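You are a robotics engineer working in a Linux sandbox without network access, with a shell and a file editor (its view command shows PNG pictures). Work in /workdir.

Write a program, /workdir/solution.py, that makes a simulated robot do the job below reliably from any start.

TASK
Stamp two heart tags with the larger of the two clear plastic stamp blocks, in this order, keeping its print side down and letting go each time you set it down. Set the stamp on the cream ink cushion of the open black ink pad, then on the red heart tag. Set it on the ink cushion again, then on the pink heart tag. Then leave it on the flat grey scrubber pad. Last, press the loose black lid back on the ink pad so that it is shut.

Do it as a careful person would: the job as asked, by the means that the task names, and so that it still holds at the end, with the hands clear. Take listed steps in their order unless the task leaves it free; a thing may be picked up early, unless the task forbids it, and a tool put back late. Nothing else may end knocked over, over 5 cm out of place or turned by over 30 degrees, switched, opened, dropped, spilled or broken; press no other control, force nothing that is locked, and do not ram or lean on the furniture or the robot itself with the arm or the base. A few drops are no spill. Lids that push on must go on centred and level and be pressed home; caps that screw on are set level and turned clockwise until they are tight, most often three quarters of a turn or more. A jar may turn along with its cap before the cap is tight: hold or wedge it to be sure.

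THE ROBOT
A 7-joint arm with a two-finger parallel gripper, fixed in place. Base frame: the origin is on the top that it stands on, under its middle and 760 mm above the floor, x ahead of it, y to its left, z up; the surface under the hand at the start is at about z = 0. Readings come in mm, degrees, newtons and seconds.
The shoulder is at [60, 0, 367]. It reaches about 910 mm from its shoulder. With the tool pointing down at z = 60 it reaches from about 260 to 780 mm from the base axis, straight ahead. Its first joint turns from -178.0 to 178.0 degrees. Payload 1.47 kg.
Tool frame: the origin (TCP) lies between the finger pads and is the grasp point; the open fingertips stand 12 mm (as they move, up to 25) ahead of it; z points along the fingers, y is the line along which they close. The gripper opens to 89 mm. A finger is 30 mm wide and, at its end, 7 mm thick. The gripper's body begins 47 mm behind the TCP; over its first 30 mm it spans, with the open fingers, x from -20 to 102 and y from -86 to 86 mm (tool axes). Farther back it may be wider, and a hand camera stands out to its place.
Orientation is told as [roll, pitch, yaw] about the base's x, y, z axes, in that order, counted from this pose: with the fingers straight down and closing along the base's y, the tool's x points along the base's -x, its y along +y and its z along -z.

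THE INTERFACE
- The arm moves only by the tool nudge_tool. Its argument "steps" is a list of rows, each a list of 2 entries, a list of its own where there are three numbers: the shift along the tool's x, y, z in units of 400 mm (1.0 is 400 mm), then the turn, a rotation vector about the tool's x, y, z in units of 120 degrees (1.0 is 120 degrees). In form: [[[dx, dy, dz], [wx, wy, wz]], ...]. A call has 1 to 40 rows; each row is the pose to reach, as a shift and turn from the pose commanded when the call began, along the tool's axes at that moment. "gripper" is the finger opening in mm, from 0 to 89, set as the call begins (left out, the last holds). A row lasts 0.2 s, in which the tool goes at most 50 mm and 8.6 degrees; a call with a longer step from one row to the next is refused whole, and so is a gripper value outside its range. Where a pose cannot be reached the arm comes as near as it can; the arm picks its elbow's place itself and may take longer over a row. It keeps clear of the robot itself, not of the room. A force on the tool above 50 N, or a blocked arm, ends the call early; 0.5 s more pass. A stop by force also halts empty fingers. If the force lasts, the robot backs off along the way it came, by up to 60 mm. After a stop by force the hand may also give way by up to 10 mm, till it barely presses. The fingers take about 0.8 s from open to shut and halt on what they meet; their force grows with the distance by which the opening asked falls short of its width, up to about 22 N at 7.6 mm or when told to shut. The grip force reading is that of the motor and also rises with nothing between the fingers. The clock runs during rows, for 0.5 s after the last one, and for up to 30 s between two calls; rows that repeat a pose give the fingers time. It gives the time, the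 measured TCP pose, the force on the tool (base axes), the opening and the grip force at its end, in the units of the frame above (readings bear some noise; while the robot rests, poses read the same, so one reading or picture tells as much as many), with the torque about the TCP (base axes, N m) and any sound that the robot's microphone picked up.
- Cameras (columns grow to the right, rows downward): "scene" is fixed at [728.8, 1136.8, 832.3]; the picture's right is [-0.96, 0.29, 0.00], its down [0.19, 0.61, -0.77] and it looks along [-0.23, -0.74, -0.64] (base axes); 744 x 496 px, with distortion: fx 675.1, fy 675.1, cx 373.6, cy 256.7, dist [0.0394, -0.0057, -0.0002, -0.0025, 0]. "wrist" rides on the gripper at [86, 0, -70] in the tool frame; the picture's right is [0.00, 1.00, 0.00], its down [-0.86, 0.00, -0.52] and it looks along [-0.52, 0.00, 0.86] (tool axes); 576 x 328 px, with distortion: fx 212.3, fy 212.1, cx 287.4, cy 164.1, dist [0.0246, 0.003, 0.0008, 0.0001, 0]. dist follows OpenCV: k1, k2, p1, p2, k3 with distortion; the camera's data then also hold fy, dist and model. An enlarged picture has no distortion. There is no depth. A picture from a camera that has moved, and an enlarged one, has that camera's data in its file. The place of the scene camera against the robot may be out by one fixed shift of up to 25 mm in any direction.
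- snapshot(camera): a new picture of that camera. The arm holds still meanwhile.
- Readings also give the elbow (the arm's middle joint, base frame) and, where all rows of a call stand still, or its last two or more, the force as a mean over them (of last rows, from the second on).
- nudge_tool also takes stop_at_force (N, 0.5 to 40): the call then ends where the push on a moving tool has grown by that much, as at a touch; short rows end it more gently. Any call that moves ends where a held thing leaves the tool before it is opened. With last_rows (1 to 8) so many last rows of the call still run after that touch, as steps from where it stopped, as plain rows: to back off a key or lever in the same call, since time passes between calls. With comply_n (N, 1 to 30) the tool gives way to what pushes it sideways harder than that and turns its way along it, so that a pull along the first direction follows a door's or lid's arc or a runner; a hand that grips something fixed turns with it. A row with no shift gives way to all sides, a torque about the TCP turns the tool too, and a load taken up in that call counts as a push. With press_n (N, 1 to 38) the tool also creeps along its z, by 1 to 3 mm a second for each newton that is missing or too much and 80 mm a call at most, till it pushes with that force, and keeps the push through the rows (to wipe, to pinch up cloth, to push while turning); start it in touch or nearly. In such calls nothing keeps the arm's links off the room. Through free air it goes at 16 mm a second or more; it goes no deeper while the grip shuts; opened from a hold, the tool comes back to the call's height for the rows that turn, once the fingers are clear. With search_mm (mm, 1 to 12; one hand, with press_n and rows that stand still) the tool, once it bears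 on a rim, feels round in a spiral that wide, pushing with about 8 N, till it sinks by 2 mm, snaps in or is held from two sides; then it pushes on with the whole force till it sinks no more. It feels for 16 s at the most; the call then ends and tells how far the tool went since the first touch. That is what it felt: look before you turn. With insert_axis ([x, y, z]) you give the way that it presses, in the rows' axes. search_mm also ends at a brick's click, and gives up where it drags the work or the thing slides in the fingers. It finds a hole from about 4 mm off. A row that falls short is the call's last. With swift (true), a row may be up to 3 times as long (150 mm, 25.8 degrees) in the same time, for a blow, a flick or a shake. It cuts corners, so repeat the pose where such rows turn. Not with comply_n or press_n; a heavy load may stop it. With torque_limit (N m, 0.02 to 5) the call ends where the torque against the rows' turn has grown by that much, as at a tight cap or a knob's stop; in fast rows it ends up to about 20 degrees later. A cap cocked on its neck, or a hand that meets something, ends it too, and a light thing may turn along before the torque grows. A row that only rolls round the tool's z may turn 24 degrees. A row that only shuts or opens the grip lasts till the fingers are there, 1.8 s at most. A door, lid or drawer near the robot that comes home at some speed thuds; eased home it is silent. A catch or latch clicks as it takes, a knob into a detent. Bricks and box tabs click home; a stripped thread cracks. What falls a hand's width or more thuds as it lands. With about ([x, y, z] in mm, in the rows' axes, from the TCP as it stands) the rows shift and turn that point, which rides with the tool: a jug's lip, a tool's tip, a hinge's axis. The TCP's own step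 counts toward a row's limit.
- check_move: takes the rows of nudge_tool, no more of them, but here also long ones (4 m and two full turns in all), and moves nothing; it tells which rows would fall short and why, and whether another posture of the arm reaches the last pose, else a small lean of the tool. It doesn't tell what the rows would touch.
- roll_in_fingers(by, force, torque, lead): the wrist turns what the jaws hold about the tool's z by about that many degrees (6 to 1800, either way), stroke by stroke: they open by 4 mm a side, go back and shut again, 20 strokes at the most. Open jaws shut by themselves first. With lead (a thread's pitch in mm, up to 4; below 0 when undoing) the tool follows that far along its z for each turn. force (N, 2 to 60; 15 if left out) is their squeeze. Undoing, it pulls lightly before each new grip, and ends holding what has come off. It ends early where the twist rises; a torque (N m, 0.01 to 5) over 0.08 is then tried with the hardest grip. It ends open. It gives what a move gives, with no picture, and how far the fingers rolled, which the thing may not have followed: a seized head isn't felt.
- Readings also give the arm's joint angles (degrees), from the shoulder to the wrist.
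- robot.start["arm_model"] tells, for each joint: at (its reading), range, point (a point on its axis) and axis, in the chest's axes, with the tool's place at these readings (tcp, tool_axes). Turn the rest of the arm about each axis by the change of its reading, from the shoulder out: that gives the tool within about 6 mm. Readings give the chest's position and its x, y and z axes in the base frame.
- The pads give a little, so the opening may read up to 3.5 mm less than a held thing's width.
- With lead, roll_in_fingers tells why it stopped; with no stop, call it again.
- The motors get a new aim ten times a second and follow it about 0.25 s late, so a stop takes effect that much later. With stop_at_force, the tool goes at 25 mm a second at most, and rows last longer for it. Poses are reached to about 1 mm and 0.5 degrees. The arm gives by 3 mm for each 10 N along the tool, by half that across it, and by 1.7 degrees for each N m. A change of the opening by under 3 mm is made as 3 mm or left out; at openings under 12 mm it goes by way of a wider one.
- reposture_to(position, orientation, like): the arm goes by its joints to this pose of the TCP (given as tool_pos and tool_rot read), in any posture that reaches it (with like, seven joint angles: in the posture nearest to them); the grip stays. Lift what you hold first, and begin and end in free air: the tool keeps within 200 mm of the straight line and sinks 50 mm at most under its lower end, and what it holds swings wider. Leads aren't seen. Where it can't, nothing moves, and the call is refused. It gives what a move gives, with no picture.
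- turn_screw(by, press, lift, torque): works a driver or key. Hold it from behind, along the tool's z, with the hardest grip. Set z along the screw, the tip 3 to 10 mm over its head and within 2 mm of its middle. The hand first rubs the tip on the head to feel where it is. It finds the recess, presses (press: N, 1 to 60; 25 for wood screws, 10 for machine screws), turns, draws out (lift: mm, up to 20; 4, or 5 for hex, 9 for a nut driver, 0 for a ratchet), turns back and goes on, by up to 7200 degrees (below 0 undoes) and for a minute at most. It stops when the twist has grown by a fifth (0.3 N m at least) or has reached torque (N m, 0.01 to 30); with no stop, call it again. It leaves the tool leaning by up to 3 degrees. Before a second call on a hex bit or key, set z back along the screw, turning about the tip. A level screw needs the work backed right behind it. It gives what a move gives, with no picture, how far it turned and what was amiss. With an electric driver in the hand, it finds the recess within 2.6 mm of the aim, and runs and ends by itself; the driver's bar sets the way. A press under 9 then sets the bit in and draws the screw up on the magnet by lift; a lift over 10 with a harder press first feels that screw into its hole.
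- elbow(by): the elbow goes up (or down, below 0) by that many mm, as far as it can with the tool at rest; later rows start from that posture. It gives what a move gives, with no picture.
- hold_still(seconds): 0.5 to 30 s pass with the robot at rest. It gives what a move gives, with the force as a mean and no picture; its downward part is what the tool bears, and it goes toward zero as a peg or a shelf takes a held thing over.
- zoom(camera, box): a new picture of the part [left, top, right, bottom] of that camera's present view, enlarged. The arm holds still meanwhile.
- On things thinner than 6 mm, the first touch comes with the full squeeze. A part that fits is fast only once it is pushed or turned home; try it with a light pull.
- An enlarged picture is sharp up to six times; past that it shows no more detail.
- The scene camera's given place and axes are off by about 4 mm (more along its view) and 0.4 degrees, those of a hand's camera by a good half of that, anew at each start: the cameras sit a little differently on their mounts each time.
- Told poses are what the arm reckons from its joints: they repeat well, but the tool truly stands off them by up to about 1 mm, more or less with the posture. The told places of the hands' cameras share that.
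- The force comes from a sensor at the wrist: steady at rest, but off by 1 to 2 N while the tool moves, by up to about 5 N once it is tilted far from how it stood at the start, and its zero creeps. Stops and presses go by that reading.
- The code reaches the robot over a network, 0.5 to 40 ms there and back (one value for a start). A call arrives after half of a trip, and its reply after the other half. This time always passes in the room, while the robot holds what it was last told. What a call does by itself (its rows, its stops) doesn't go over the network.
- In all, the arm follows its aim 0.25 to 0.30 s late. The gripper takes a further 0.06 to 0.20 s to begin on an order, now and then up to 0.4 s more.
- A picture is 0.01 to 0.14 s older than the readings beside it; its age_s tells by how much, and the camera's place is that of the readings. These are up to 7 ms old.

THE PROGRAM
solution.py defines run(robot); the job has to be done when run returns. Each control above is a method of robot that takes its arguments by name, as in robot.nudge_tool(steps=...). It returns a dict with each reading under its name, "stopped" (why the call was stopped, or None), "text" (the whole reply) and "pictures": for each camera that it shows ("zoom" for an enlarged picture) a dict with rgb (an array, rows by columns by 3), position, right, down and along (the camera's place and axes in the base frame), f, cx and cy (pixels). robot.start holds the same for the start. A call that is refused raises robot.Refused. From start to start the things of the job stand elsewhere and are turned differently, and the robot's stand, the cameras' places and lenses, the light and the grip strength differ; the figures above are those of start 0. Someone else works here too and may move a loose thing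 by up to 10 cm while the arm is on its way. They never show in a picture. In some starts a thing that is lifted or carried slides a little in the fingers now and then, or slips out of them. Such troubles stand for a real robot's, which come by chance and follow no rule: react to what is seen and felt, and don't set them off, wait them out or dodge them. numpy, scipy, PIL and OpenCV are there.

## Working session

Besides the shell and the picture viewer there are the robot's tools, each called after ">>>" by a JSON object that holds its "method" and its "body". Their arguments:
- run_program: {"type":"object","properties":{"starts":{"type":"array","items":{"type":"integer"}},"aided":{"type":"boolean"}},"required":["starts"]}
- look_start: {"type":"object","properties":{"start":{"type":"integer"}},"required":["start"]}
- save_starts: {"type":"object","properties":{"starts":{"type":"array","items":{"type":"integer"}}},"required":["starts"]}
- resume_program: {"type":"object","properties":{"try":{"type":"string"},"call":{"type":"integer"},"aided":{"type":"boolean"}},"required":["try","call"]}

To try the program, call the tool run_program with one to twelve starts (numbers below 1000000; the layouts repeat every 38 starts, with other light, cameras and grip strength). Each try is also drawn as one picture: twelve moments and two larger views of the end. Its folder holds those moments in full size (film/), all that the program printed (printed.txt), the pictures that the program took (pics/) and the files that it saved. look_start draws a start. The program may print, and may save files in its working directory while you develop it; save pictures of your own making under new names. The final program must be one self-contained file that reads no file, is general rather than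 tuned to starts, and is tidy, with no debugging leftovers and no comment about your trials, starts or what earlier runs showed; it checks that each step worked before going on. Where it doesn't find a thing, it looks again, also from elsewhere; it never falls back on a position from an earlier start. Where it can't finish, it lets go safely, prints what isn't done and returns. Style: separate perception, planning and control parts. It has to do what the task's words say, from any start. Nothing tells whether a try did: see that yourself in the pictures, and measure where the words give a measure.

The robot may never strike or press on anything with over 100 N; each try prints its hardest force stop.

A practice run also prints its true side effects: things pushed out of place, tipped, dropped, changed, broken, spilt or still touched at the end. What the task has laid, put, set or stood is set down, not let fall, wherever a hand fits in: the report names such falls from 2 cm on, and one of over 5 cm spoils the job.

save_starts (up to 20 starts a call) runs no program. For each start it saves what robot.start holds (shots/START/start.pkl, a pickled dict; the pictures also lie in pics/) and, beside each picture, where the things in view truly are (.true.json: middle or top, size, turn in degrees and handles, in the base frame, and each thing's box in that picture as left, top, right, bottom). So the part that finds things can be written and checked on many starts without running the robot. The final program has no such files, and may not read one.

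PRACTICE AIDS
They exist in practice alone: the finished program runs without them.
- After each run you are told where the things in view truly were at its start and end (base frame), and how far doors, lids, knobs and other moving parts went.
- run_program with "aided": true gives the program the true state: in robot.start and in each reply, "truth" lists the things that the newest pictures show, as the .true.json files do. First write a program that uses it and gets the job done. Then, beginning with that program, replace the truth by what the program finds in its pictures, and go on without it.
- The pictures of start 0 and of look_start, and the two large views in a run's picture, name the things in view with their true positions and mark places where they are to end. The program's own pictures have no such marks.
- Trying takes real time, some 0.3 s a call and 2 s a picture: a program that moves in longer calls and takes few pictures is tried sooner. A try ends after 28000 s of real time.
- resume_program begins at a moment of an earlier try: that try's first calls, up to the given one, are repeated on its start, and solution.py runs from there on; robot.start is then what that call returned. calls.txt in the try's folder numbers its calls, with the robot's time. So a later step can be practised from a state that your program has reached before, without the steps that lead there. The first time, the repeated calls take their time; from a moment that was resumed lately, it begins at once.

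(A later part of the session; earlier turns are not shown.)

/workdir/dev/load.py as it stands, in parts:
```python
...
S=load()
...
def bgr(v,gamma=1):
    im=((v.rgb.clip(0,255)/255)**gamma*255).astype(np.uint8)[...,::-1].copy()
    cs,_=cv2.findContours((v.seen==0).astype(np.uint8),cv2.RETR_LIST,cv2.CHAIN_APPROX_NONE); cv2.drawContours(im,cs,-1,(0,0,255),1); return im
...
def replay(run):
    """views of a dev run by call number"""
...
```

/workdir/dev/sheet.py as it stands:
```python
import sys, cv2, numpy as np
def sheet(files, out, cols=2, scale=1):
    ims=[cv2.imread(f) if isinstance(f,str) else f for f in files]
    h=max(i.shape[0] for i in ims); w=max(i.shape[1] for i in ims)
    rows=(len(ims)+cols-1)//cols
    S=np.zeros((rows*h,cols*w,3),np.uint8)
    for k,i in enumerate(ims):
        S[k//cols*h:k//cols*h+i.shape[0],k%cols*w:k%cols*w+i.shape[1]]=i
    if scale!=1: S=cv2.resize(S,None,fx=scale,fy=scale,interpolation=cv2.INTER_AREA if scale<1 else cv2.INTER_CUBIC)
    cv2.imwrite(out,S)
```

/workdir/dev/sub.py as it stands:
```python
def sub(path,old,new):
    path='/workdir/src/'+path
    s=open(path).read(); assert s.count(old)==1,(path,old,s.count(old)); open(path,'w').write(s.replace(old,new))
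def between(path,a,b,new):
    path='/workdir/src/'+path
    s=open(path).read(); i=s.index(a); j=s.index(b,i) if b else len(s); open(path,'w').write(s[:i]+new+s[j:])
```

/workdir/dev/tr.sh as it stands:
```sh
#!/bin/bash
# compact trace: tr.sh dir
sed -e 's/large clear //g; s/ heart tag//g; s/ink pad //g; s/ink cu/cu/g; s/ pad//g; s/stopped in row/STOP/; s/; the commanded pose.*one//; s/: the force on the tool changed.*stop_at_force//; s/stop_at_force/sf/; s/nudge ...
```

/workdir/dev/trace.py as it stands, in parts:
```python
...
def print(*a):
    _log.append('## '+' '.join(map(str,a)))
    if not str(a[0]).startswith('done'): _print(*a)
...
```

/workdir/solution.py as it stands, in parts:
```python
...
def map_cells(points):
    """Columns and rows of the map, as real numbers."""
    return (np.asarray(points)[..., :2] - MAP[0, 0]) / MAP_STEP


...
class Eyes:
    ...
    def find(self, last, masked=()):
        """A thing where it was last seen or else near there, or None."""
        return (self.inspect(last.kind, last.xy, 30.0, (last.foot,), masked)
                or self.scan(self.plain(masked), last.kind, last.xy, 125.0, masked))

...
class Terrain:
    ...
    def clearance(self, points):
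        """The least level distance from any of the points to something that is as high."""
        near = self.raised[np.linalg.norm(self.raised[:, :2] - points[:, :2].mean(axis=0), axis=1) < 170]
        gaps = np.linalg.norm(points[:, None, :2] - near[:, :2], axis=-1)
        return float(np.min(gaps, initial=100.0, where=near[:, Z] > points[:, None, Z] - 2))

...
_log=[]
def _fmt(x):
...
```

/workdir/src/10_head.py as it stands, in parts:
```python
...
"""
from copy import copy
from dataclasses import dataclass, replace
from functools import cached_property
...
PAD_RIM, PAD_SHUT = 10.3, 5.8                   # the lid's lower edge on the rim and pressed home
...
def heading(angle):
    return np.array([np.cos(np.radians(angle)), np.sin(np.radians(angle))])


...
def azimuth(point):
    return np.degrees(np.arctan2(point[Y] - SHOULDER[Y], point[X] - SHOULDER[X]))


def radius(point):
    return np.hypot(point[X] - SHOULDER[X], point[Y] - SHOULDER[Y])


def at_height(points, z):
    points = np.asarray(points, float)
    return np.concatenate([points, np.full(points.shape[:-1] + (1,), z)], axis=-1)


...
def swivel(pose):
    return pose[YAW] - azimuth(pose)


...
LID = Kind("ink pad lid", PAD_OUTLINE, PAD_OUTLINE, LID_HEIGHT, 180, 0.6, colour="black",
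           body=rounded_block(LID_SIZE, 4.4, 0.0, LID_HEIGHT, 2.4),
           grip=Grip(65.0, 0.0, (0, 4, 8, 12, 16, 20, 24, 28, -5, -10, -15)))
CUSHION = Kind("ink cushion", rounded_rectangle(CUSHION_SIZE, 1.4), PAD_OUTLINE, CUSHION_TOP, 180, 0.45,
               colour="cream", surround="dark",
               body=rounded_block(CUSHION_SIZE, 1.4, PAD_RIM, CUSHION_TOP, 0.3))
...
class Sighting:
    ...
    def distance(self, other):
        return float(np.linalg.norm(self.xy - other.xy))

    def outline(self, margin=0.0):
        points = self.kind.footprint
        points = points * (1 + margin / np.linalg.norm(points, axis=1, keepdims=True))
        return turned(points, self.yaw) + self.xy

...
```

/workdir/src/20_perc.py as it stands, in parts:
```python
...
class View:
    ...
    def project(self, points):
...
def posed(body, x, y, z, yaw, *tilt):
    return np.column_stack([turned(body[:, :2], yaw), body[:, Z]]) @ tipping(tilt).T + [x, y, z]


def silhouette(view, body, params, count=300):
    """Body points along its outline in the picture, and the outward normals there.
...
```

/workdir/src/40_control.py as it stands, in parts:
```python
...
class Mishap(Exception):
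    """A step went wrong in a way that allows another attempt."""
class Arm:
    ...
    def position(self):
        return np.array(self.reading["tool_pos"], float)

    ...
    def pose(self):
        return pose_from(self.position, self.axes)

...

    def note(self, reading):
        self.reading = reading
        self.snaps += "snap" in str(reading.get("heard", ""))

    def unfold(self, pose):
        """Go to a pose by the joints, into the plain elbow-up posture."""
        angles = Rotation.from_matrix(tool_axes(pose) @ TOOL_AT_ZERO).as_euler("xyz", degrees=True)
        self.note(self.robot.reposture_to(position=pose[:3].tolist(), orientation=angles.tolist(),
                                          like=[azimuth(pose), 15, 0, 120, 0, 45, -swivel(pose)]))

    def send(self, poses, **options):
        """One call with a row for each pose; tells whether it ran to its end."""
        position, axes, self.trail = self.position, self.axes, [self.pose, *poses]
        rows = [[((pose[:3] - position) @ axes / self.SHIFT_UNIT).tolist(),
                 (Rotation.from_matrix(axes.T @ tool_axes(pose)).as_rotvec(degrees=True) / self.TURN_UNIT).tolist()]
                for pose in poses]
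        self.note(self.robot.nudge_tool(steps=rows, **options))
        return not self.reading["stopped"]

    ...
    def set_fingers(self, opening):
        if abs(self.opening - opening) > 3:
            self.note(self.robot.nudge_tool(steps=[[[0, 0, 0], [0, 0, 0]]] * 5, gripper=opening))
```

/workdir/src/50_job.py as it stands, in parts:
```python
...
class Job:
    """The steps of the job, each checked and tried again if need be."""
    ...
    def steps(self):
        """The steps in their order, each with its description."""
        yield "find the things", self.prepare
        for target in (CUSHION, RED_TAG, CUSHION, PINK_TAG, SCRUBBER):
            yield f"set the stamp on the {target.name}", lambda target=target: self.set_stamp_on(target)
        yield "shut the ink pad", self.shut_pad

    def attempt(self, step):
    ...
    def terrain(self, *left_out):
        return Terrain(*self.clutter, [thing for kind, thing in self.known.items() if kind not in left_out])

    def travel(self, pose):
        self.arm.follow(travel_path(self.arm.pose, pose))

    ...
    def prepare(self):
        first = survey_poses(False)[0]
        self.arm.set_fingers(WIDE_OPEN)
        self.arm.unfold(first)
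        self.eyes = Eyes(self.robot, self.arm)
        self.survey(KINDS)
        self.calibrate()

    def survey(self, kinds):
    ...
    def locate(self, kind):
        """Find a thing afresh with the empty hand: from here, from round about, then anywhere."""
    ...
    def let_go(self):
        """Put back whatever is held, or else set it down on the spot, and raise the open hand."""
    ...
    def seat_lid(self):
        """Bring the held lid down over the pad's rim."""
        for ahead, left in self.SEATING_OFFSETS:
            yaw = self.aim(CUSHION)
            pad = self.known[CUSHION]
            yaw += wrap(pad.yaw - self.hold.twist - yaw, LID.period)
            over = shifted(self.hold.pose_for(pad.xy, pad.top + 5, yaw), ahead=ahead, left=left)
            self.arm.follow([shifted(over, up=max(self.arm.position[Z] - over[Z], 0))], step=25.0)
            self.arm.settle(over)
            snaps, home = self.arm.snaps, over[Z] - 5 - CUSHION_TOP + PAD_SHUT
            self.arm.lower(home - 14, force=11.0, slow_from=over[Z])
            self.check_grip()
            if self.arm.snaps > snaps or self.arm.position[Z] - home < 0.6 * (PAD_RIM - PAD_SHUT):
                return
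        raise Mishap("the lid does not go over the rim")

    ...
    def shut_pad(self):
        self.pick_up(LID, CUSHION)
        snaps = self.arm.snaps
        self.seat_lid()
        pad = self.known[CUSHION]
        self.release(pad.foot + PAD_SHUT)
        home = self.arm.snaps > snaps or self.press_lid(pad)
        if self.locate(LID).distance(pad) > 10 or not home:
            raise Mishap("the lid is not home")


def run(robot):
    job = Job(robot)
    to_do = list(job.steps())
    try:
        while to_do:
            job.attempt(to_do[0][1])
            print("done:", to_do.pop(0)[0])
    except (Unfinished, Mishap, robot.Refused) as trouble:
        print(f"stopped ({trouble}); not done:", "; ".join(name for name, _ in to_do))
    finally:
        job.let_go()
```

```bash
cd /workdir && for s in 2 17 7; do echo == $s; grep -E '^## ' runs/012_start$s/trace.txt | sed 's/ink pad //g' | cut -c1-170; done
```

```text
== 2
## seen lid[289.6 176.3 f0.8 y45.1 s0.80] truth {'centre': [290.0, 177.0, 6.0], 'yaw': -135.0, 'tilt': 0}
## DROP lid on ink cushion at [-50.   0.]
## seen lid[439.1 460.8 f16.8 y72.8 t16.2,-9.4 s0.75] truth {'centre': [436.0, 463.0, 15.0], 'yaw': -103.0, 'tilt': 10}
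## seen lid[437.0 462.8 f10.0 y76.8 t5.5,-8.4 s0.98] truth {'centre': [436.0, 463.0, 15.0], 'yaw': -103.0, 'tilt': 10}
## seen lid[437.2 462.8 f10.4 y76.8 t5.7,-8.4 s1.00] truth {'centre': [436.0, 463.0, 15.0], 'yaw': -103.0, 'tilt': 10}
## DROP lid on ink cushion at [-75.   8.]
## seen lid[422.6 449.3 f12.5 y55.0 t1.4,-2.9 s0.93] truth {'centre': [422.0, 450.0, 18.0], 'yaw': -125.0, 'tilt': 3}
## seen lid[421.6 448.8 f13.3 y55.1 t5.4,3.1 s0.95] truth {'centre': [422.0, 450.0, 18.0], 'yaw': -125.0, 'tilt': 3}
## seen lid[420.9 448.5 f12.5 y55.1 t5.3,3.0 s0.93] truth {'centre': [422.0, 450.0, 18.0], 'yaw': -125.0, 'tilt': 3}
## DROP lid on ink cushion at [-20.   4.]
## seen lid[442.7 497.7 f11.0 y80.3 t2.5,-12.3 s1.00] truth {'centre': [442.0, 498.0, 15.0], 'yaw': -99.0, 'tilt': 13}
## seen lid[443.1 497.7 f10.6 y80.5 t2.0,-12.6 s0.99] truth {'centre': [442.0, 498.0, 15.0], 'yaw': -99.0, 'tilt': 13}
## DROP lid on ink cushion at [-10.  40.]
## seen lid[427.9 522.2 f8.3 y77.6 t-3.0,-12.8 s0.98] truth {'centre': [426.0, 523.0, 13.0], 'yaw': -103.0, 'tilt': 13}
## seen lid[427.4 521.8 f8.1 y77.6 t-3.0,-12.7 s0.98] truth {'centre': [426.0, 523.0, 13.0], 'yaw': -103.0, 'tilt': 13}
## DROP lid on ink cushion at [-0. 55.]
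## seen lid[415.1 543.2 f10.5 y56.9 t0.5,-9.6 s0.71] truth {'centre': [414.0, 544.0, 11.0], 'yaw': -122.0, 'tilt': 9}
## seen lid[423.6 553.2 f23.1 y59.2 t-10.7,-7.3 s0.73] truth {'centre': [414.0, 544.0, 11.0], 'yaw': -122.0, 'tilt': 9}
## seen lid[423.6 556.1 f17.1 y61.2 t-19.5,-5.8 s0.77] truth {'centre': [414.0, 544.0, 11.0], 'yaw': -122.0, 'tilt': 9}
## seen lid[422.7 555.6 f14.2 y59.9 t-17.9,-4.3 s0.77] truth {'centre': [414.0, 544.0, 11.0], 'yaw': -122.0, 'tilt': 9}
##   attempt 1: the fingers missed the lid
## seen lid[422.9 539.6 f7.1 y58.5 t-6.7,-7.2 s0.93] truth {'centre': [421.0, 539.0, 11.0], 'yaw': -122.0, 'tilt': 9}
## seen lid[424.3 541.4 f9.3 y59.0 t-8.2,-7.1 s0.90] truth {'centre': [421.0, 539.0, 11.0], 'yaw': -122.0, 'tilt': 9}
## DROP lid on ink cushion at [-4.  3.]
## seen lid[449.9 515.5 f9.2 y51.7 t-6.9,-10.8 s1.00] truth {'centre': [449.0, 517.0, 14.0], 'yaw': -128.0, 'tilt': 13}
## seen lid[450.3 515.7 f9.1 y51.8 t-7.2,-10.7 s0.99] truth {'centre': [449.0, 517.0, 14.0], 'yaw': -128.0, 'tilt': 13}
## seen lid[468.7 504.3 f6.9 y59.3 s0.81] truth {'centre': [469.0, 505.0, 12.0], 'yaw': -121.0, 'tilt': 0}
== 17
## seen lid[290.8 176.1 f0.5 y45.0 t0.1,0.1 s1.00] truth {'centre': [290.0, 177.0, 6.0], 'yaw': -135.0, 'tilt': 0}
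## DROP lid on ink cushion at [-50.   0.]
## seen lid[608.6 441.3 f10.2 y48.5 t2.6,-9.5 s1.00] truth {'centre': [608.0, 442.0, 15.0], 'yaw': -131.0, 'tilt': 10}
## seen lid[608.9 441.3 f10.4 y48.4 t2.6,-9.5 s0.98] truth {'centre': [608.0, 442.0, 15.0], 'yaw': -131.0, 'tilt': 10}
## DROP lid on ink cushion at [-75.   8.]
## seen lid[594.7 417.7 f8.3 y45.1 t6.7,-6.5 s0.99] truth {'centre': [594.0, 418.0, 13.0], 'yaw': -135.0, 'tilt': 9}
## seen lid[594.8 417.8 f8.0 y45.2 t6.6,-6.5 s0.97] truth {'centre': [594.0, 418.0, 13.0], 'yaw': -135.0, 'tilt': 9}
## DROP lid on ink cushion at [-20.   4.]
## seen lid[626.6 464.7 f12.1 y48.9 t-0.7,-12.3 s1.00] truth {'centre': [625.0, 465.0, 17.0], 'yaw': -131.0, 'tilt': 12}
## seen lid[626.8 464.4 f12.3 y48.9 t-0.7,-12.3 s0.98] truth {'centre': [625.0, 465.0, 17.0], 'yaw': -131.0, 'tilt': 12}
## DROP lid on ink cushion at [-10.  40.]
## seen lid[608.0 492.1 f8.8 y54.7 t-6.1,-10.5 s1.00] truth {'centre': [607.0, 494.0, 13.0], 'yaw': -125.0, 'tilt': 13}
## seen lid[608.0 492.7 f8.2 y55.2 t-7.5,-10.6 s0.98] truth {'centre': [607.0, 494.0, 13.0], 'yaw': -125.0, 'tilt': 13}
## DROP lid on ink cushion at [-0. 55.]
## seen lid[604.3 507.4 f7.4 y48.2 t-9.7,-9.3 s1.00] truth {'centre': [603.0, 509.0, 13.0], 'yaw': -132.0, 'tilt': 13}
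## seen lid[604.1 507.7 f8.2 y48.0 t-8.3,-9.6 s0.85] truth {'centre': [603.0, 509.0, 13.0], 'yaw': -132.0, 'tilt': 13}
## DROP lid on ink cushion at [-4.  3.]
## seen lid[634.0 473.0 f11.1 y55.8 t-3.3,-12.4 s0.99] truth {'centre': [632.0, 474.0, 16.0], 'yaw': -124.0, 'tilt': 13}
## seen lid[633.6 473.5 f11.3 y55.8 t-3.2,-12.3 s0.99] truth {'centre': [632.0, 474.0, 16.0], 'yaw': -124.0, 'tilt': 13}
## seen lid[647.5 469.7 f6.9 y55.0 s0.80] truth {'centre': [647.0, 471.0, 12.0], 'yaw': -125.0, 'tilt': 0}
== 7
## seen lid[255.1 141.0 f0.8 y44.8 s0.82] truth {'centre': [255.0, 141.0, 6.0], 'yaw': -135.0, 'tilt': 0}
## DROP lid on ink cushion at [50.  0.]
## seen lid[390.8 449.7 f8.6 y151.0 t-4.5,-8.3 s1.00] truth {'centre': [390.0, 450.0, 13.0], 'yaw': 151.0, 'tilt': 9}
## seen lid[390.5 450.0 f8.1 y151.0 t-4.6,-8.2 s1.00] truth {'centre': [390.0, 450.0, 13.0], 'yaw': 151.0, 'tilt': 9}
## DROP lid on ink cushion at [75.  8.]
## seen lid[361.3 444.0 f9.2 y143.7 t-2.0,-8.7 s0.98] truth {'centre': [360.0, 444.0, 14.0], 'yaw': 144.0, 'tilt': 9}
## seen lid[361.6 443.6 f9.5 y143.7 t-2.0,-8.7 s0.98] truth {'centre': [360.0, 444.0, 14.0], 'yaw': 144.0, 'tilt': 9}
## DROP lid on ink cushion at [20.  4.]
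## seen lid[415.8 431.4 f13.9 y139.9 t0.4,-4.3 s0.96] truth {'centre': [415.0, 431.0, 18.0], 'yaw': 140.0, 'tilt': 4}
## seen lid[415.9 430.8 f13.5 y139.9 t1.0,-3.8 s0.88] truth {'centre': [415.0, 431.0, 18.0], 'yaw': 140.0, 'tilt': 4}
## DROP lid on ink cushion at [10. 40.]
## seen lid[414.9 395.0 f8.9 y144.5 t10.0,-8.1 s1.00] truth {'centre': [414.0, 394.0, 13.0], 'yaw': -36.0, 'tilt': 13}
## seen lid[414.9 395.0 f8.5 y144.2 t10.2,-7.8 s0.97] truth {'centre': [414.0, 394.0, 13.0], 'yaw': -36.0, 'tilt': 13}
## DROP lid on ink cushion at [ 0. 55.]
## seen lid[424.5 362.5 f21.3 y154.4 t1.4,-5.1 s0.85] truth {'centre': [411.0, 364.0, 8.0], 'yaw': -26.0, 'tilt': 5}
## seen lid[425.6 362.3 f23.9 y154.3 t1.2,-5.7 s0.88] truth {'centre': [411.0, 364.0, 8.0], 'yaw': -26.0, 'tilt': 5}
##   attempt 1: the fingers missed the lid
## seen lid[425.6 362.4 f24.3 y154.4 t0.9,-6.0 s0.87] truth {'centre': [411.0, 364.0, 8.0], 'yaw': -26.0, 'tilt': 5}
##   attempt 2: the fingers missed the lid
## seen lid[425.3 362.8 f24.4 y154.5 t0.7,-6.2 s0.89] truth {'centre': [411.0, 364.0, 8.0], 'yaw': -26.0, 'tilt': 5}
##   attempt 3: the fingers missed the lid
## seen lid[425.2 362.8 f24.4 y154.4 t0.6,-6.2 s0.89] truth {'centre': [411.0, 364.0, 8.0], 'yaw': -26.0, 'tilt': 5}
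##   attempt 4: the fingers missed the lid
## seen lid[425.3 362.7 f24.6 y154.4 t0.8,-6.1 s0.89] truth {'centre': [411.0, 364.0, 8.0], 'yaw': -26.0, 'tilt': 5}
##   attempt 5: the fingers missed the lid
## seen lid[425.5 362.5 f24.6 y154.4 t0.8,-6.1 s0.87] truth {'centre': [411.0, 364.0, 8.0], 'yaw': -26.0, 'tilt': 5}
##   attempt 6: the fingers missed the lid
## seen lid[425.3 362.3 f24.4 y154.4 t0.8,-6.1 s0.89] truth {'centre': [411.0, 364.0, 8.0], 'yaw': -26.0, 'tilt': 5}
##   attempt 7: the fingers missed the lid
## seen lid[425.4 362.3 f24.4 y154.4 t0.8,-6.1 s0.89] truth {'centre': [411.0, 364.0, 8.0], 'yaw': -26.0, 'tilt': 5}
##   attempt 8: the fingers missed the lid
```

```bash
cd /workdir && grep -n -A14 'DROP.*\[ 0. 55' runs/012_start7/trace.txt | sed 's/ink pad //g' | cut -c1-150; grep -n -B3 -A12 'attempt 1' runs/012_start7/trace.txt | sed 's/ink pad //g'| cut -c1-150; grep -n -A12 'DROP.*\[-0. 55' runs/012_start2/trace.txt | sed 's/ink pad //g' | cut -c1-150
```

```text
213:## DROP lid on ink cushion at [ 0. 55.]
214-95 nudge t139.3 rows5 {'gripper': 83.0} -> [413.5, 375.9, 134.6] [0.2, 0.2, 155.0] F[0.2, 0.1, -0.4] g82.9/0 J[52, 25, -5, 117, 3, 37, 69]   
215-    plan_grasp lid[414.0 378.2 f0.0 y-35.8 s0.00] ink cushion[436.4 425.7 f0.0 y155.3 s0.97]  -> (-35.80,0)
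216-96 nudge t140.7 rows4 {} -> [414.4, 377.9, 92.5] [-0.1, -0.1, 144.0] F[0.0, 0.1, -0.1] g82.9/0 J[53, 31, -6, 117, 6, 31, 78]   
217-97 zoom
218-    fit_outline  lid[418.5 364.7 f14.0 y150.0 s0.75] -> lid[424.5 362.5 f21.3 y154.4 t1.4,-5.1 s0.85]
219-    fit_outline  lid[414.0 366.2 f9.0 y150.0 t0.0,10.0 s0.69] -> lid[424.5 362.5 f21.3 y154.4 t1.4,-5.1 s0.85]
220-    fit_outline  lid[413.9 366.3 f7.5 y150.0 t7.1,7.1 s0.69] -> lid[424.5 362.5 f21.3 y154.4 t1.4,-5.1 s0.85]
221-    fit_outline  lid[415.6 364.8 f10.5 y150.0 t-7.1,7.1 s0.69] -> lid[424.5 362.5 f21.3 y154.4 t1.4,-5.1 s0.85]
222-    fit_outline  lid[414.0 366.4 f6.9 y150.0 t10.0,0.0 s0.68] -> lid[424.5 362.5 f21.3 y154.4 t1.4,-5.1 s0.85]
223-    fit_outline  lid[412.6 366.2 f9.5 y150.0 t0.0,20.0 s0.67] -> lid[424.5 362.5 f21.3 y154.4 t1.4,-5.1 s0.85]
224-    measure_leaning  lid [414.0, 378.2] 45.00 -> lid[424.5 362.5 f21.3 y154.4 t1.4,-5.1 s0.85]
225-## seen lid[424.5 362.5 f21.3 y154.4 t1.4,-5.1 s0.85] truth {'centre': [411.0, 364.0, 8.0], 'yaw': -26.0, 'tilt': 5}
226-    plan_grasp lid[424.5 362.5 f21.3 y154.4 t1.4,-5.1 s0.85] ink cushion[436.4 425.7 f0.0 y155.3 s0.97]  -> (-25.76,0)
227-98 nudge t143.8 rows6 {} -> [422.2, 361.5, 113.3] [-3.5, 3.8, 154.4] F[0.0, 0.2, 0.0] g82.9/0 J[52, 26, -7, 123, 1, 26, 70]   
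238-101 nudge t147.6 rows3 {} -> [422.9, 361.5, 66.1] [-3.3, 4.6, 154.4] F[0.2, -0.1, -0.3] g82.9/0 J[52, 33, -6, 122, 1, 20, 71]   
239-102 nudge t149.3 rows4 {'stop_at_force': 6.0} -> [423.3, 361.6, 45.7] [-3.3, 4.6, 154.4] F[-0.2, 0.1, -0.3] g82.9/0 J[52, 36, -6, 121, 1, 17, 71] 
240-103 nudge t151.5 rows5 {'gripper': 50.0} -> [423.3, 361.7, 45.7] [-3.3, 4.6, 154.4] F[-0.1, 0.1, -0.3] g50.0/0 J[52, 36, -6, 121, 1, 17, 71]   
241:##   attempt 1: the fingers missed the lid
242-104 nudge t153.7 rows5 {'gripper': 89.0} -> [423.3, 361.6, 45.7] [-3.3, 4.6, 154.4] F[-0.2, 0.2, -0.2] g88.8/0 J[52, 36, -6, 121, 1, 17, 71]   
243-105 nudge t155.2 rows4 {} -> [423.1, 361.1, 135.1] [-3.5, 4.7, 154.4] F[0.2, 0.3, -0.3] g88.8/0 J[54, 23, -8, 123, 0, 28, 72]   
244-106 nudge t157.2 rows5 {'gripper': 83.0} -> [423.2, 361.1, 135.2] [-3.5, 4.7, 154.4] F[0.3, 0.2, -0.4] g82.9/0 J[54, 23, -8, 123, 0, 28, 72]   
245-    plan_grasp lid[425.6 362.3 f23.9 y154.3 t1.2,-5.7 s0.88] ink cushion[436.4 425.7 f0.0 y155.3 s0.97]  -> (-25.79,0)
246-107 nudge t158.4 rows3 {} -> [423.7, 362.7, 116.2] [-3.5, 4.7, 154.4] F[-0.1, 0.4, -0.4] g82.9/0 J[53, 25, -7, 123, 0, 26, 72]   
247-108 zoom
248-    fit_outline  lid[418.1 365.3 f14.0 y150.0 s0.74] -> lid[425.6 362.4 f24.3 y154.4 t0.9,-6.0 s0.87]
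249-    fit_outline  lid[415.2 366.7 f10.8 y150.0 t7.1,7.1 s0.70] -> lid[425.6 362.4 f24.3 y154.4 t0.9,-6.0 s0.87]
250-    fit_outline  lid[415.2 365.3 f10.8 y150.0 t0.0,10.0 s0.69] -> lid[425.6 362.4 f24.3 y154.4 t0.9,-6.0 s0.87]
251-    fit_outline  lid[416.6 365.2 f9.5 y150.0 t10.0,0.0 s0.69] -> lid[425.6 362.4 f24.3 y154.4 t0.9,-6.0 s0.87]
252-    fit_outline  lid[417.1 363.8 f12.1 y150.0 t0.0,20.0 s0.68] -> lid[425.6 362.4 f24.3 y154.4 t0.9,-6.0 s0.87]
253-    fit_outline  lid[418.4 365.0 f11.5 y150.0 t14.1,14.1 s0.68] -> lid[425.6 362.4 f24.3 y154.4 t0.9,-6.0 s0.87]
236:## DROP lid on ink cushion at [-0. 55.]
237-102 nudge t140.6 rows5 {'gripper': 83.0} -> [414.8, 536.5, 134.9] [0.0, 0.0, -130.8] F[0.1, -0.3, 0.1] g82.9/0 J[41, 48, 20, 80, -18, 54, 17]   
238-    plan_grasp lid[408.0 545.0 f0.0 y66.4 s0.00] ink cushion[463.6 511.7 f0.0 y63.0 s0.78]  -> (66.45,0)
239-103 nudge t142.6 rows7 {} -> [407.8, 544.6, 91.9] [0.0, 0.0, -113.2] F[-0.2, -0.3, 0.4] g82.9/0 J[41, 54, 22, 79, -23, 51, 3]   
240-104 zoom
241-    fit_outline  lid[418.4 546.6 f10.1 y60.0 t-7.1,-7.1 s0.78] -> lid[422.3 553.7 f15.6 y60.8 t-18.1,-6.1 s0.61]
242-    fit_outline  lid[417.0 546.5 f14.0 y60.0 s0.77] -> lid[422.3 553.7 f15.6 y60.8 t-18.2,-6.2 s0.61]
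243-    fit_outline  lid[418.5 546.5 f8.7 y60.0 t-10.0,0.0 s0.77] -> lid[422.3 553.7 f15.6 y60.8 t-18.1,-6.2 s0.61]
244-    fit_outline  lid[418.2 545.4 f11.5 y60.0 t-14.1,-14.1 s0.74] -> lid[415.1 543.2 f10.5 y56.9 t0.5,-9.6 s0.71]
245-    fit_outline  lid[416.9 545.0 f7.9 y60.0 t-7.1,7.1 s0.74] -> lid[422.3 553.7 f15.6 y60.8 t-18.1,-6.2 s0.61]
246-    fit_outline  lid[417.0 543.6 f9.5 y60.0 t-20.0,0.0 s0.73] -> lid[422.3 553.7 f15.6 y60.8 t-18.2,-6.1 s0.61]
247-    measure_leaning  lid [408.0, 545.0] 45.00 -> lid[415.1 543.2 f10.5 y56.9 t0.5,-9.6 s0.71]
248-## seen lid[415.1 543.2 f10.5 y56.9 t0.5,-9.6 s0.71] truth {'centre': [414.0, 544.0, 11.0], 'yaw': -122.0, 'tilt': 9}
```

```bash
cd /workdir && cat > dev/t30.py <<'E'
from load import *
out=[]
for run,n,est,tr in (('012_start7',97,(424.5,362.5,21.3,154.4,1.4,-5.1),(411,364,2.5,154,0,0)),('012_start2',104,(422.3,553.7,15.6,60.8,-18.1,-6.1),(414,544,5.5,58,-7,-6))):
    v=replay(run)(n); im=bgr(v,0.6)
    for p,c in ((est,(0,0,255)),(tr,(0,255,0))):
        pts,_=S.silhouette(v,S.LID.body,np.array(p,float))
        for q in v.project(S.posed(pts,*p)): cv2.circle(im,tuple(np.round(q).astype(int)),1,c,-1)
    out.append(im)
print(out[0].shape)
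cv2.imwrite('a.png',np.vstack(out))
E
cd dev && python3 t30.py
```

```text
(326, 576, 3)
```

View /workdir/dev/a.png

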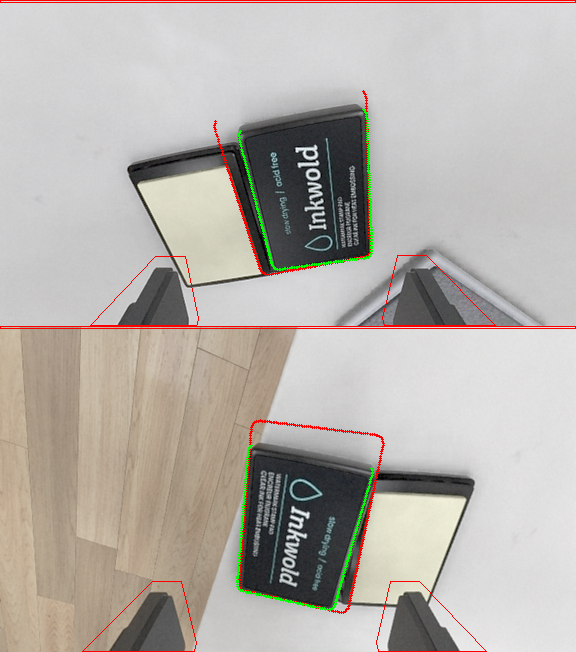

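```bash
cd /workdir && grep -H 'attempt' runs/00[89]*/trace.txt runs/010*/trace.txt | cut -c1-140; ls runs | tr '\n' ' '
```

```text
runs/008_start0/trace.txt:##   attempt 1: the move was stopped: stopped in row 14: the held thing left the tool; the commanded pose is now t
runs/008_start0/trace.txt:##   attempt 1: the move was stopped: stopped in row 17: the held thing left the tool; the commanded pose is now t
runs/009_start1/trace.txt:##   attempt 1: the arm fell short of a pose
runs/009_start1/trace.txt:##   attempt 2: the arm fell short of a pose
runs/009_start1/trace.txt:##   attempt 3: the arm fell short of a pose
runs/009_start1/trace.txt:##   attempt 4: the arm fell short of a pose
runs/009_start1/trace.txt:##   attempt 5: the arm fell short of a pose
runs/009_start1/trace.txt:##   attempt 6: the arm fell short of a pose
runs/009_start1/trace.txt:## stopped (no attempt worked); not done: find the things; set the stamp on the ink cushion; set the stamp on the 
runs/009_start14/trace.txt:##   attempt 1: the fingers missed the large clear stamp
runs/009_start6/trace.txt:##   attempt 1: the move was stopped: stopped in row 27: the held thing left the tool; the commanded pose is now t
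runs/009_start6/trace.txt:##   attempt 2: the move was stopped: stopped in row 8: the held thing left the tool; the commanded pose is now th
runs/009_start6/trace.txt:##   attempt 1: the move was stopped: stopped in row 8: the held thing left the tool; the commanded pose is now th
runs/009_start6/trace.txt:##   attempt 2: the move was stopped: stopped in row 6: the held thing left the tool; the commanded pose is now th
runs/009_start9/trace.txt:##   attempt 1: the large clear stamp did not come to rest where it should
runs/010_start1/trace.txt:##   attempt 1: the move was stopped: stopped in row 16: the held thing left the tool; the commanded pose is now t
runs/010_start1/trace.txt:##   attempt 1: the stamp stands 17 mm off the middle of the scrubber pad
runs/010_start23/trace.txt:##   attempt 1: the fingers missed the large clear stamp
003_start0 004_start0 005_start0 006_start0 007_start1 007_start11 007_start12 007_start16 007_start17 007_start21 007_start24 007_start27 007_start3 007_start30 007_start5 007_start8 008_start0 009_start1 009_start10 009_start13 009_start14 009_start15 009_start16 009_start17 009_start2 009_start4 009_start6 009_start7 009_start9 010_start1 010_start18 010_start19 010_start20 010_start22 010_start23 010_start25 010_start39 011_start2 011_start4 011_start7 012_start17 012_start2 012_start7 
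```

```bash
cd /workdir && dev/tr.sh 009_start9 190 | grep -B8 -A6 'attempt 1'; echo; dev/tr.sh 010_start1 190 | grep -B14 -A3 'stands 17'
```

```text
70 t84.0 rows4 {'sf': 6.0} -> [641.6 3.7 26.4] [0.0 0.0 -171.3] F[-0.6 -0.3 0.3] g78.1/0 J[1 49 -1 98 2 32 -9] 
71 t86.0 rows5 {'gripper': 50.0} -> [641.6 3.8 26.6] [0.0 0.0 -171.3] F[-0.5 0.1 0.8] g60.5/25 J[1 49 -1 98 2 32 -9] 
72 t94.1 rows37 -> [461.3 451.2 54.7] [-0.1 0.1 -122.4] F[-0.4 0.1 -0.5] g60.5/26 J[39 49 9 92 -11 38 -2] 
 held stamp[461.2 451.0 f31.4 y35.1 s0.00] -> (stamp[461.2 451.0 f22.4 y35.1 s0.38],0.00)
 measure cushion [488.2 493.2] 20.00 0.02 -> cushion[488.3 493.6 f0.4 y152.7 s0.84]
75 t96.1 rows5 -> [488.5 493.8 53.9] [-0.2 0.0 -123.0] F[-0.3 -0.4 -0.1] g59.9/25 J[42 58 9 75 -11 47 -2] 
76 t99.3 rows13 {'sf': 3.0} -> [489.3 493.9 37.4] [-0.1 0.0 -123.0] F[-0.2 0.0 0.4] g59.9/25 J[42 60 9 74 -11 46 -2] 
77 t100.5 rows3 {'sf': 3.0} -> [489.4 494.2 37.3] [0.4 0.0 -123.0] F[-0.5 0.5 1.9] g59.9/26 J[42 60 9 74 -11 46 -1] 
## attempt 1: the stamp did not come to rest where it should
78 t108.5 rows37 -> [642.8 3.2 59.8] [-0.2 -0.1 -171.2] F[-0.3 -0.1 -0.3] g59.9/25 J[0 44 0 99 1 36 -9] 
79 t112.0 rows13 {'sf': 3.0} -> [642.7 3.2 30.8] [0.2 0.1 -171.2] F[-0.3 0.0 1.0] g59.9/25 J[1 48 0 98 0 33 -8] STOP 12: the force on the tool changed by as much as was asked; the commanded 
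80 t113.7 rows5 {'gripper': 78.0} -> [642.7 3.2 30.7] [0.2 0.1 -171.2] F[-0.5 0.0 0.5] g78.1/0 J[1 48 0 98 0 33 -8] 
81 t115.3 rows5 -> [642.3 3.1 101.1] [-0.2 0.1 -171.2] F[0.2 0.1 0.2] g78.1/0 J[0 39 0 100 1 39 -9] 
 plan_grasp stamp[642.4 3.2 f3.3 y-13.7 s0.00] cushion[488.3 493.6 f0.4 y152.7 s0.84] -> [642.4 3.2 26.6 8.8 0.0]
82 t116.6 rows3 -> [642.9 3.8 95.9] [-0.2 0.1 -171.2] F[-0.1 0.2 0.1] g78.1/0 J[0 40 0 100 1 39 -9] 

 measure scrubber [320.1 329.4] 20.00 0.00 -> scrubber[301.2 317.1 f0.0 y155.5 s0.35]
 measure scrubber [245.1 305.4] 20.00 0.00 -> scrubber[246.0 304.5 f0.0 y121.5 s0.67]
 measure scrubber [287.1 230.4] 20.00 0.00 -> scrubber[287.1 252.9 f0.0 y21.5 s0.55]
133 t159.6 rows7 -> [383.1 380.2 53.3] [0.0 0.6 -141.4] F[-0.2 0.1 -0.5] g60.0/25 J[31 36 16 120 -23 25 27] 
 measure scrubber [320.1 329.4] 20.00 0.00 -> scrubber[299.7 320.1 f0.0 y61.5 s0.42]
 measure scrubber [287.1 281.4] 20.00 0.00 -> scrubber[288.0 282.6 f0.0 y123.0 s0.79]
137 t162.8 rows10 -> [287.9 282.2 52.6] [0.0 0.3 -140.0] F[0.1 0.2 -0.4] g60.0/25 J[31 21 14 148 -27 11 31] 
 measure scrubber [288.0 282.6] 20.00 0.00 -> scrubber[280.5 278.1 f0.0 y124.5 s0.70]
139 t164.2 rows3 -> [281.3 278.3 52.8] [0.0 0.4 -139.6] F[0.0 0.2 -0.4] g60.0/25 J[31 20 13 150 -28 10 32] 
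140 t166.2 rows19 {'sf': 3.0} -> [281.5 278.1 43.5] [-0.1 0.4 -139.6] F[-0.1 0.5 0.6] g60.0/25 J[33 22 11 149 -29 8 33] STOP 7: the force on the tool changed by as much as was asked; the com
141 t168.1 rows5 {'gripper': 78.0} -> [280.3 278.6 43.6] [-0.1 0.4 -139.6] F[0.1 0.3 0.2] g78.0/0 J[34 22 11 149 -29 8 33] 
142 t169.7 rows5 -> [280.1 278.2 113.2] [-0.1 0.4 -139.6] F[0.1 0.0 -0.1] g78.0/0 J[20 7 29 152 -10 20 18] 
 measure stamp [281.4 278.0] 20.00 14.00 -> stamp[281.4 278.0 f14.0 y18.4 s0.81]
 measure scrubber [280.5 278.1] 20.00 0.00 -> scrubber[266.4 270.0 f0.0 y121.5 s0.94]
## attempt 1: the stamp stands 17 mm off the middle of the scrubber
145 t171.8 rows5 {'gripper': 89.0} -> [280.2 278.3 113.1] [-0.1 0.4 -139.6] F[0.1 0.1 0.0] g88.7/0 J[20 7 29 152 -10 20 18] 
146 t172.6 rows1 -> [280.5 278.0 135.5] [-0.1 0.4 -139.6] F[-0.1 0.1 -0.1] g88.7/0 J[19 1 31 153 -2 24 12] 
147 t174.4 rows5 {'gripper': 78.0} -> [280.4 278.0 135.4] [-0.1 0.4 -139.6] F[-0.1 0.1 0.0] g78.0/0 J[19 1 31 153 -2 24 13] 
```

```bash
cd /workdir && cp -r src /tmp/src_v3 && cat > /tmp/e1.py <<'E'
import sys; sys.path.insert(0,'/workdir/dev')
from sub import *
sub('40_control.py','''    def note(self, reading):
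        self.reading = reading
        self.snaps += "snap" in str(reading.get("heard", ""))
''','''    def call(self, control, **arguments):
        """Use one of the robot's controls; keep its readings and count the snaps that were heard."""
        try:
            self.reading = control(**arguments)
        except self.robot.Refused as refusal:
            raise Mishap(f"a move was refused: {refusal}") from refusal
        self.snaps += "snap" in str(self.reading.get("heard", ""))
''')
sub('40_control.py','''        self.note(self.robot.reposture_to(position=pose[:3].tolist(), orientation=angles.tolist(),
                                          like=[azimuth(pose), 15, 0, 120, 0, 45, -swivel(pose)]))
''','''        self.call(self.robot.reposture_to, position=pose[:3].tolist(), orientation=angles.tolist(),
                  like=[azimuth(pose), 15, 0, 120, 0, 45, -swivel(pose)])
''')
sub('40_control.py','self.note(self.robot.nudge_tool(steps=rows, **options))','self.call(self.robot.nudge_tool, steps=rows, **options)')
sub('40_control.py','self.note(self.robot.nudge_tool(steps=[[[0, 0, 0], [0, 0, 0]]] * 5, gripper=opening))','self.call(self.robot.nudge_tool, steps=[[[0, 0, 0], [0, 0, 0]]] * 5, gripper=opening)')
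sub('50_job.py','''        self.arm.unfold(first)
''','''        try:
            self.arm.unfold(first)
        except Mishap:
            self.travel(first)
''')
sub('50_job.py','''            if self.arm.snaps > snaps or self.arm.position[Z] - home < 0.6 * (PAD_RIM - PAD_SHUT):
''','''            if self.arm.snaps > snaps or abs(self.arm.position[Z] - home) < 0.6 * (PAD_RIM - PAD_SHUT):
''')
sub('50_job.py','''        if self.locate(LID).distance(pad) > 10 or not home:
            raise Mishap("the lid is not home")
''','''        lid, still_open = self.locate(LID), self.eyes.find(pad)
        self.known[CUSHION] = still_open or pad
        if still_open or not home or lid.leaning or lid.distance(pad) > 10:
            raise Mishap("the lid is not home")
''')
between('50_job.py','''    except (Unfinished, Mishap''',None,'''    except Exception as trouble:
        with suppress(Mishap):
            job.let_go()
        print(f"stopped ({trouble}); not done:", "; ".join(name for name, _ in to_do))
''')
sub('50_job.py','''            print("done:", to_do.pop(0)[0])
''','''            print("done:", to_do.pop(0)[0])
        job.let_go()
''')
sub('10_head.py','from copy import copy\n','from contextlib import suppress\nfrom copy import copy\n')
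E
python3 /tmp/e1.py && tail -20 src/50_job.py
cat > dev/exp_moved.py <<'E'

def _exp(robot):
    """targets are believed to be elsewhere: as if they had been moved"""
    job=Job(robot); job.prepare()
    rng=np.random.default_rng(int(abs(robot.start['tool_pos'][0]*10))+SEED)
    _aim=Job.aim; todo=[]
    def aim(self,kind):
        if todo:
            todo.pop(); t=self.known[kind]
            for _ in range(100):
                xy=t.xy+rng.uniform(60,100)*heading(rng.uniform(0,360))
                fake=replace(t,xy=xy,yaw=t.yaw+rng.uniform(-30,30))
                ter=self.terrain(kind,self.hold.kind)
                if 260<radius(xy)<720 and ter.clearance(at_height(fake.outline(),5))>10 and ter.on_table[tuple(map_cells(xy).astype(int)[::-1])]: break
            self.known[kind]=fake; _log.append('## FAKE %s for %s'%(_fmt(fake),_fmt(t)))
        return _aim(self,kind)
    Job.aim=aim
    for name,step in list(job.steps())[1:]:
        todo[:]=[1]; job.attempt(step); print('done',name)
    job.let_go()
E
./build.sh dev; (echo "SEED=0"; cat dev/exp_moved.py) >> solution.py
```

```text
        self.release(pad.foot + PAD_SHUT)
        home = self.arm.snaps > snaps or self.press_lid(pad)
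        lid, still_open = self.locate(LID), self.eyes.find(pad)
        self.known[CUSHION] = still_open or pad
        if still_open or not home or lid.leaning or lid.distance(pad) > 10:
            raise Mishap("the lid is not home")


def run(robot):
    job = Job(robot)
    to_do = list(job.steps())
    try:
        while to_do:
            job.attempt(to_do[0][1])
            print("done:", to_do.pop(0)[0])
        job.let_go()
    except Exception as trouble:
        with suppress(Mishap):
            job.let_go()
        print(f"stopped ({trouble}); not done:", "; ".join(name for name, _ in to_do))
1317 solution.py
```

```bash
cd /workdir && for d in runs/008* runs/009* runs/010*; do echo -n "$d "; grep 'measure.*lid' $d/trace.txt | tail -1 | sed 's/.*->//' | tr '\n' ' '; grep 'measure.*ink cushion' $d/trace.txt | tail -1 | sed 's/.*->//'; done
```

```text
runs/008_start0  ink pad lid[533.1 508.2 f7.0 y110.8 s0.81]  ink cushion[528.0 503.8 f0.2 y110.7 s0.95]
runs/009_start1  ink pad lid[219.1 111.5 f-3.5 y45.3 s0.79]  ink cushion[438.5 448.2 f-5.9 y56.5 s0.73]
runs/009_start10  ink pad lid[562.9 494.9 f6.9 y25.3 s0.80]  ink cushion[562.5 495.1 f1.6 y25.2 s0.94]
runs/009_start13  ink pad lid[549.5 490.6 f6.6 y83.8 s0.83]  ink cushion[548.5 491.3 f1.1 y83.8 s0.95]
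runs/009_start14  ink pad lid[525.1 478.7 f6.6 y110.3 s0.83]  ink cushion[525.1 479.3 f0.9 y110.1 s0.97]
runs/009_start15  ink pad lid[518.1 389.8 f5.9 y80.7 s0.80]  ink cushion[518.9 389.1 f-0.5 y80.9 s0.96]
runs/009_start16  ink pad lid[406.6 350.3 f7.0 y69.5 s0.78]  ink cushion[407.2 350.3 f0.4 y69.7 s0.92]
runs/009_start17  ink pad lid[648.7 471.8 f6.8 y54.6 s0.83]  ink cushion[648.5 471.1 f1.0 y54.5 s0.96]
runs/009_start2  ink pad lid[466.5 508.2 f7.0 y63.0 s0.81]  ink cushion[467.1 508.1 f0.6 y63.1 s0.94]
runs/009_start4  ink pad lid[503.3 482.6 f6.3 y172.4 s0.81]  ink cushion[502.7 482.7 f1.5 y172.4 s0.92]
runs/009_start6  ink pad lid[559.0 446.3 f6.1 y94.3 s0.85]  ink cushion[558.5 445.5 f0.2 y94.4 s0.97]
runs/009_start7  ink pad lid[434.2 428.0 f7.3 y155.2 s0.83]  ink cushion[434.4 427.7 f1.1 y155.3 s0.93]
runs/009_start9  ink pad lid[487.7 493.3 f6.9 y153.0 s0.85]  ink cushion[488.4 492.4 f0.2 y152.7 s0.94]
runs/010_start1  ink pad lid[445.9 444.0 f6.5 y56.7 s0.72]  ink cushion[445.8 443.2 f0.4 y56.4 s0.73]
runs/010_start18  ink pad lid[572.5 442.8 f6.8 y32.9 s0.77]  ink cushion[572.8 442.8 f1.2 y33.1 s0.89]
runs/010_start19  ink pad lid[503.1 328.6 f6.8 y27.2 s0.78]  ink cushion[502.7 328.2 f1.2 y27.3 s0.92]
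runs/010_start20  ink pad lid[515.4 460.5 f6.9 y42.3 s0.78]  ink cushion[515.2 459.7 f1.4 y42.3 s0.91]
runs/010_start22  ink pad lid[432.6 506.8 f6.8 y5.1 s0.80]  ink cushion[432.2 506.1 f0.9 y5.5 s0.91]
runs/010_start23  ink pad lid[475.8 448.6 f6.9 y28.3 s0.79]  ink cushion[476.0 448.6 f0.4 y28.6 s0.91]
runs/010_start25  ink pad lid[481.9 495.7 f6.8 y38.0 s0.79]  ink cushion[481.7 494.7 f1.1 y37.5 s0.89]
runs/010_start39  ink pad lid[443.7 443.0 f5.9 y56.4 s0.73]  ink cushion[443.7 442.6 f0.5 y56.4 s0.74]
```

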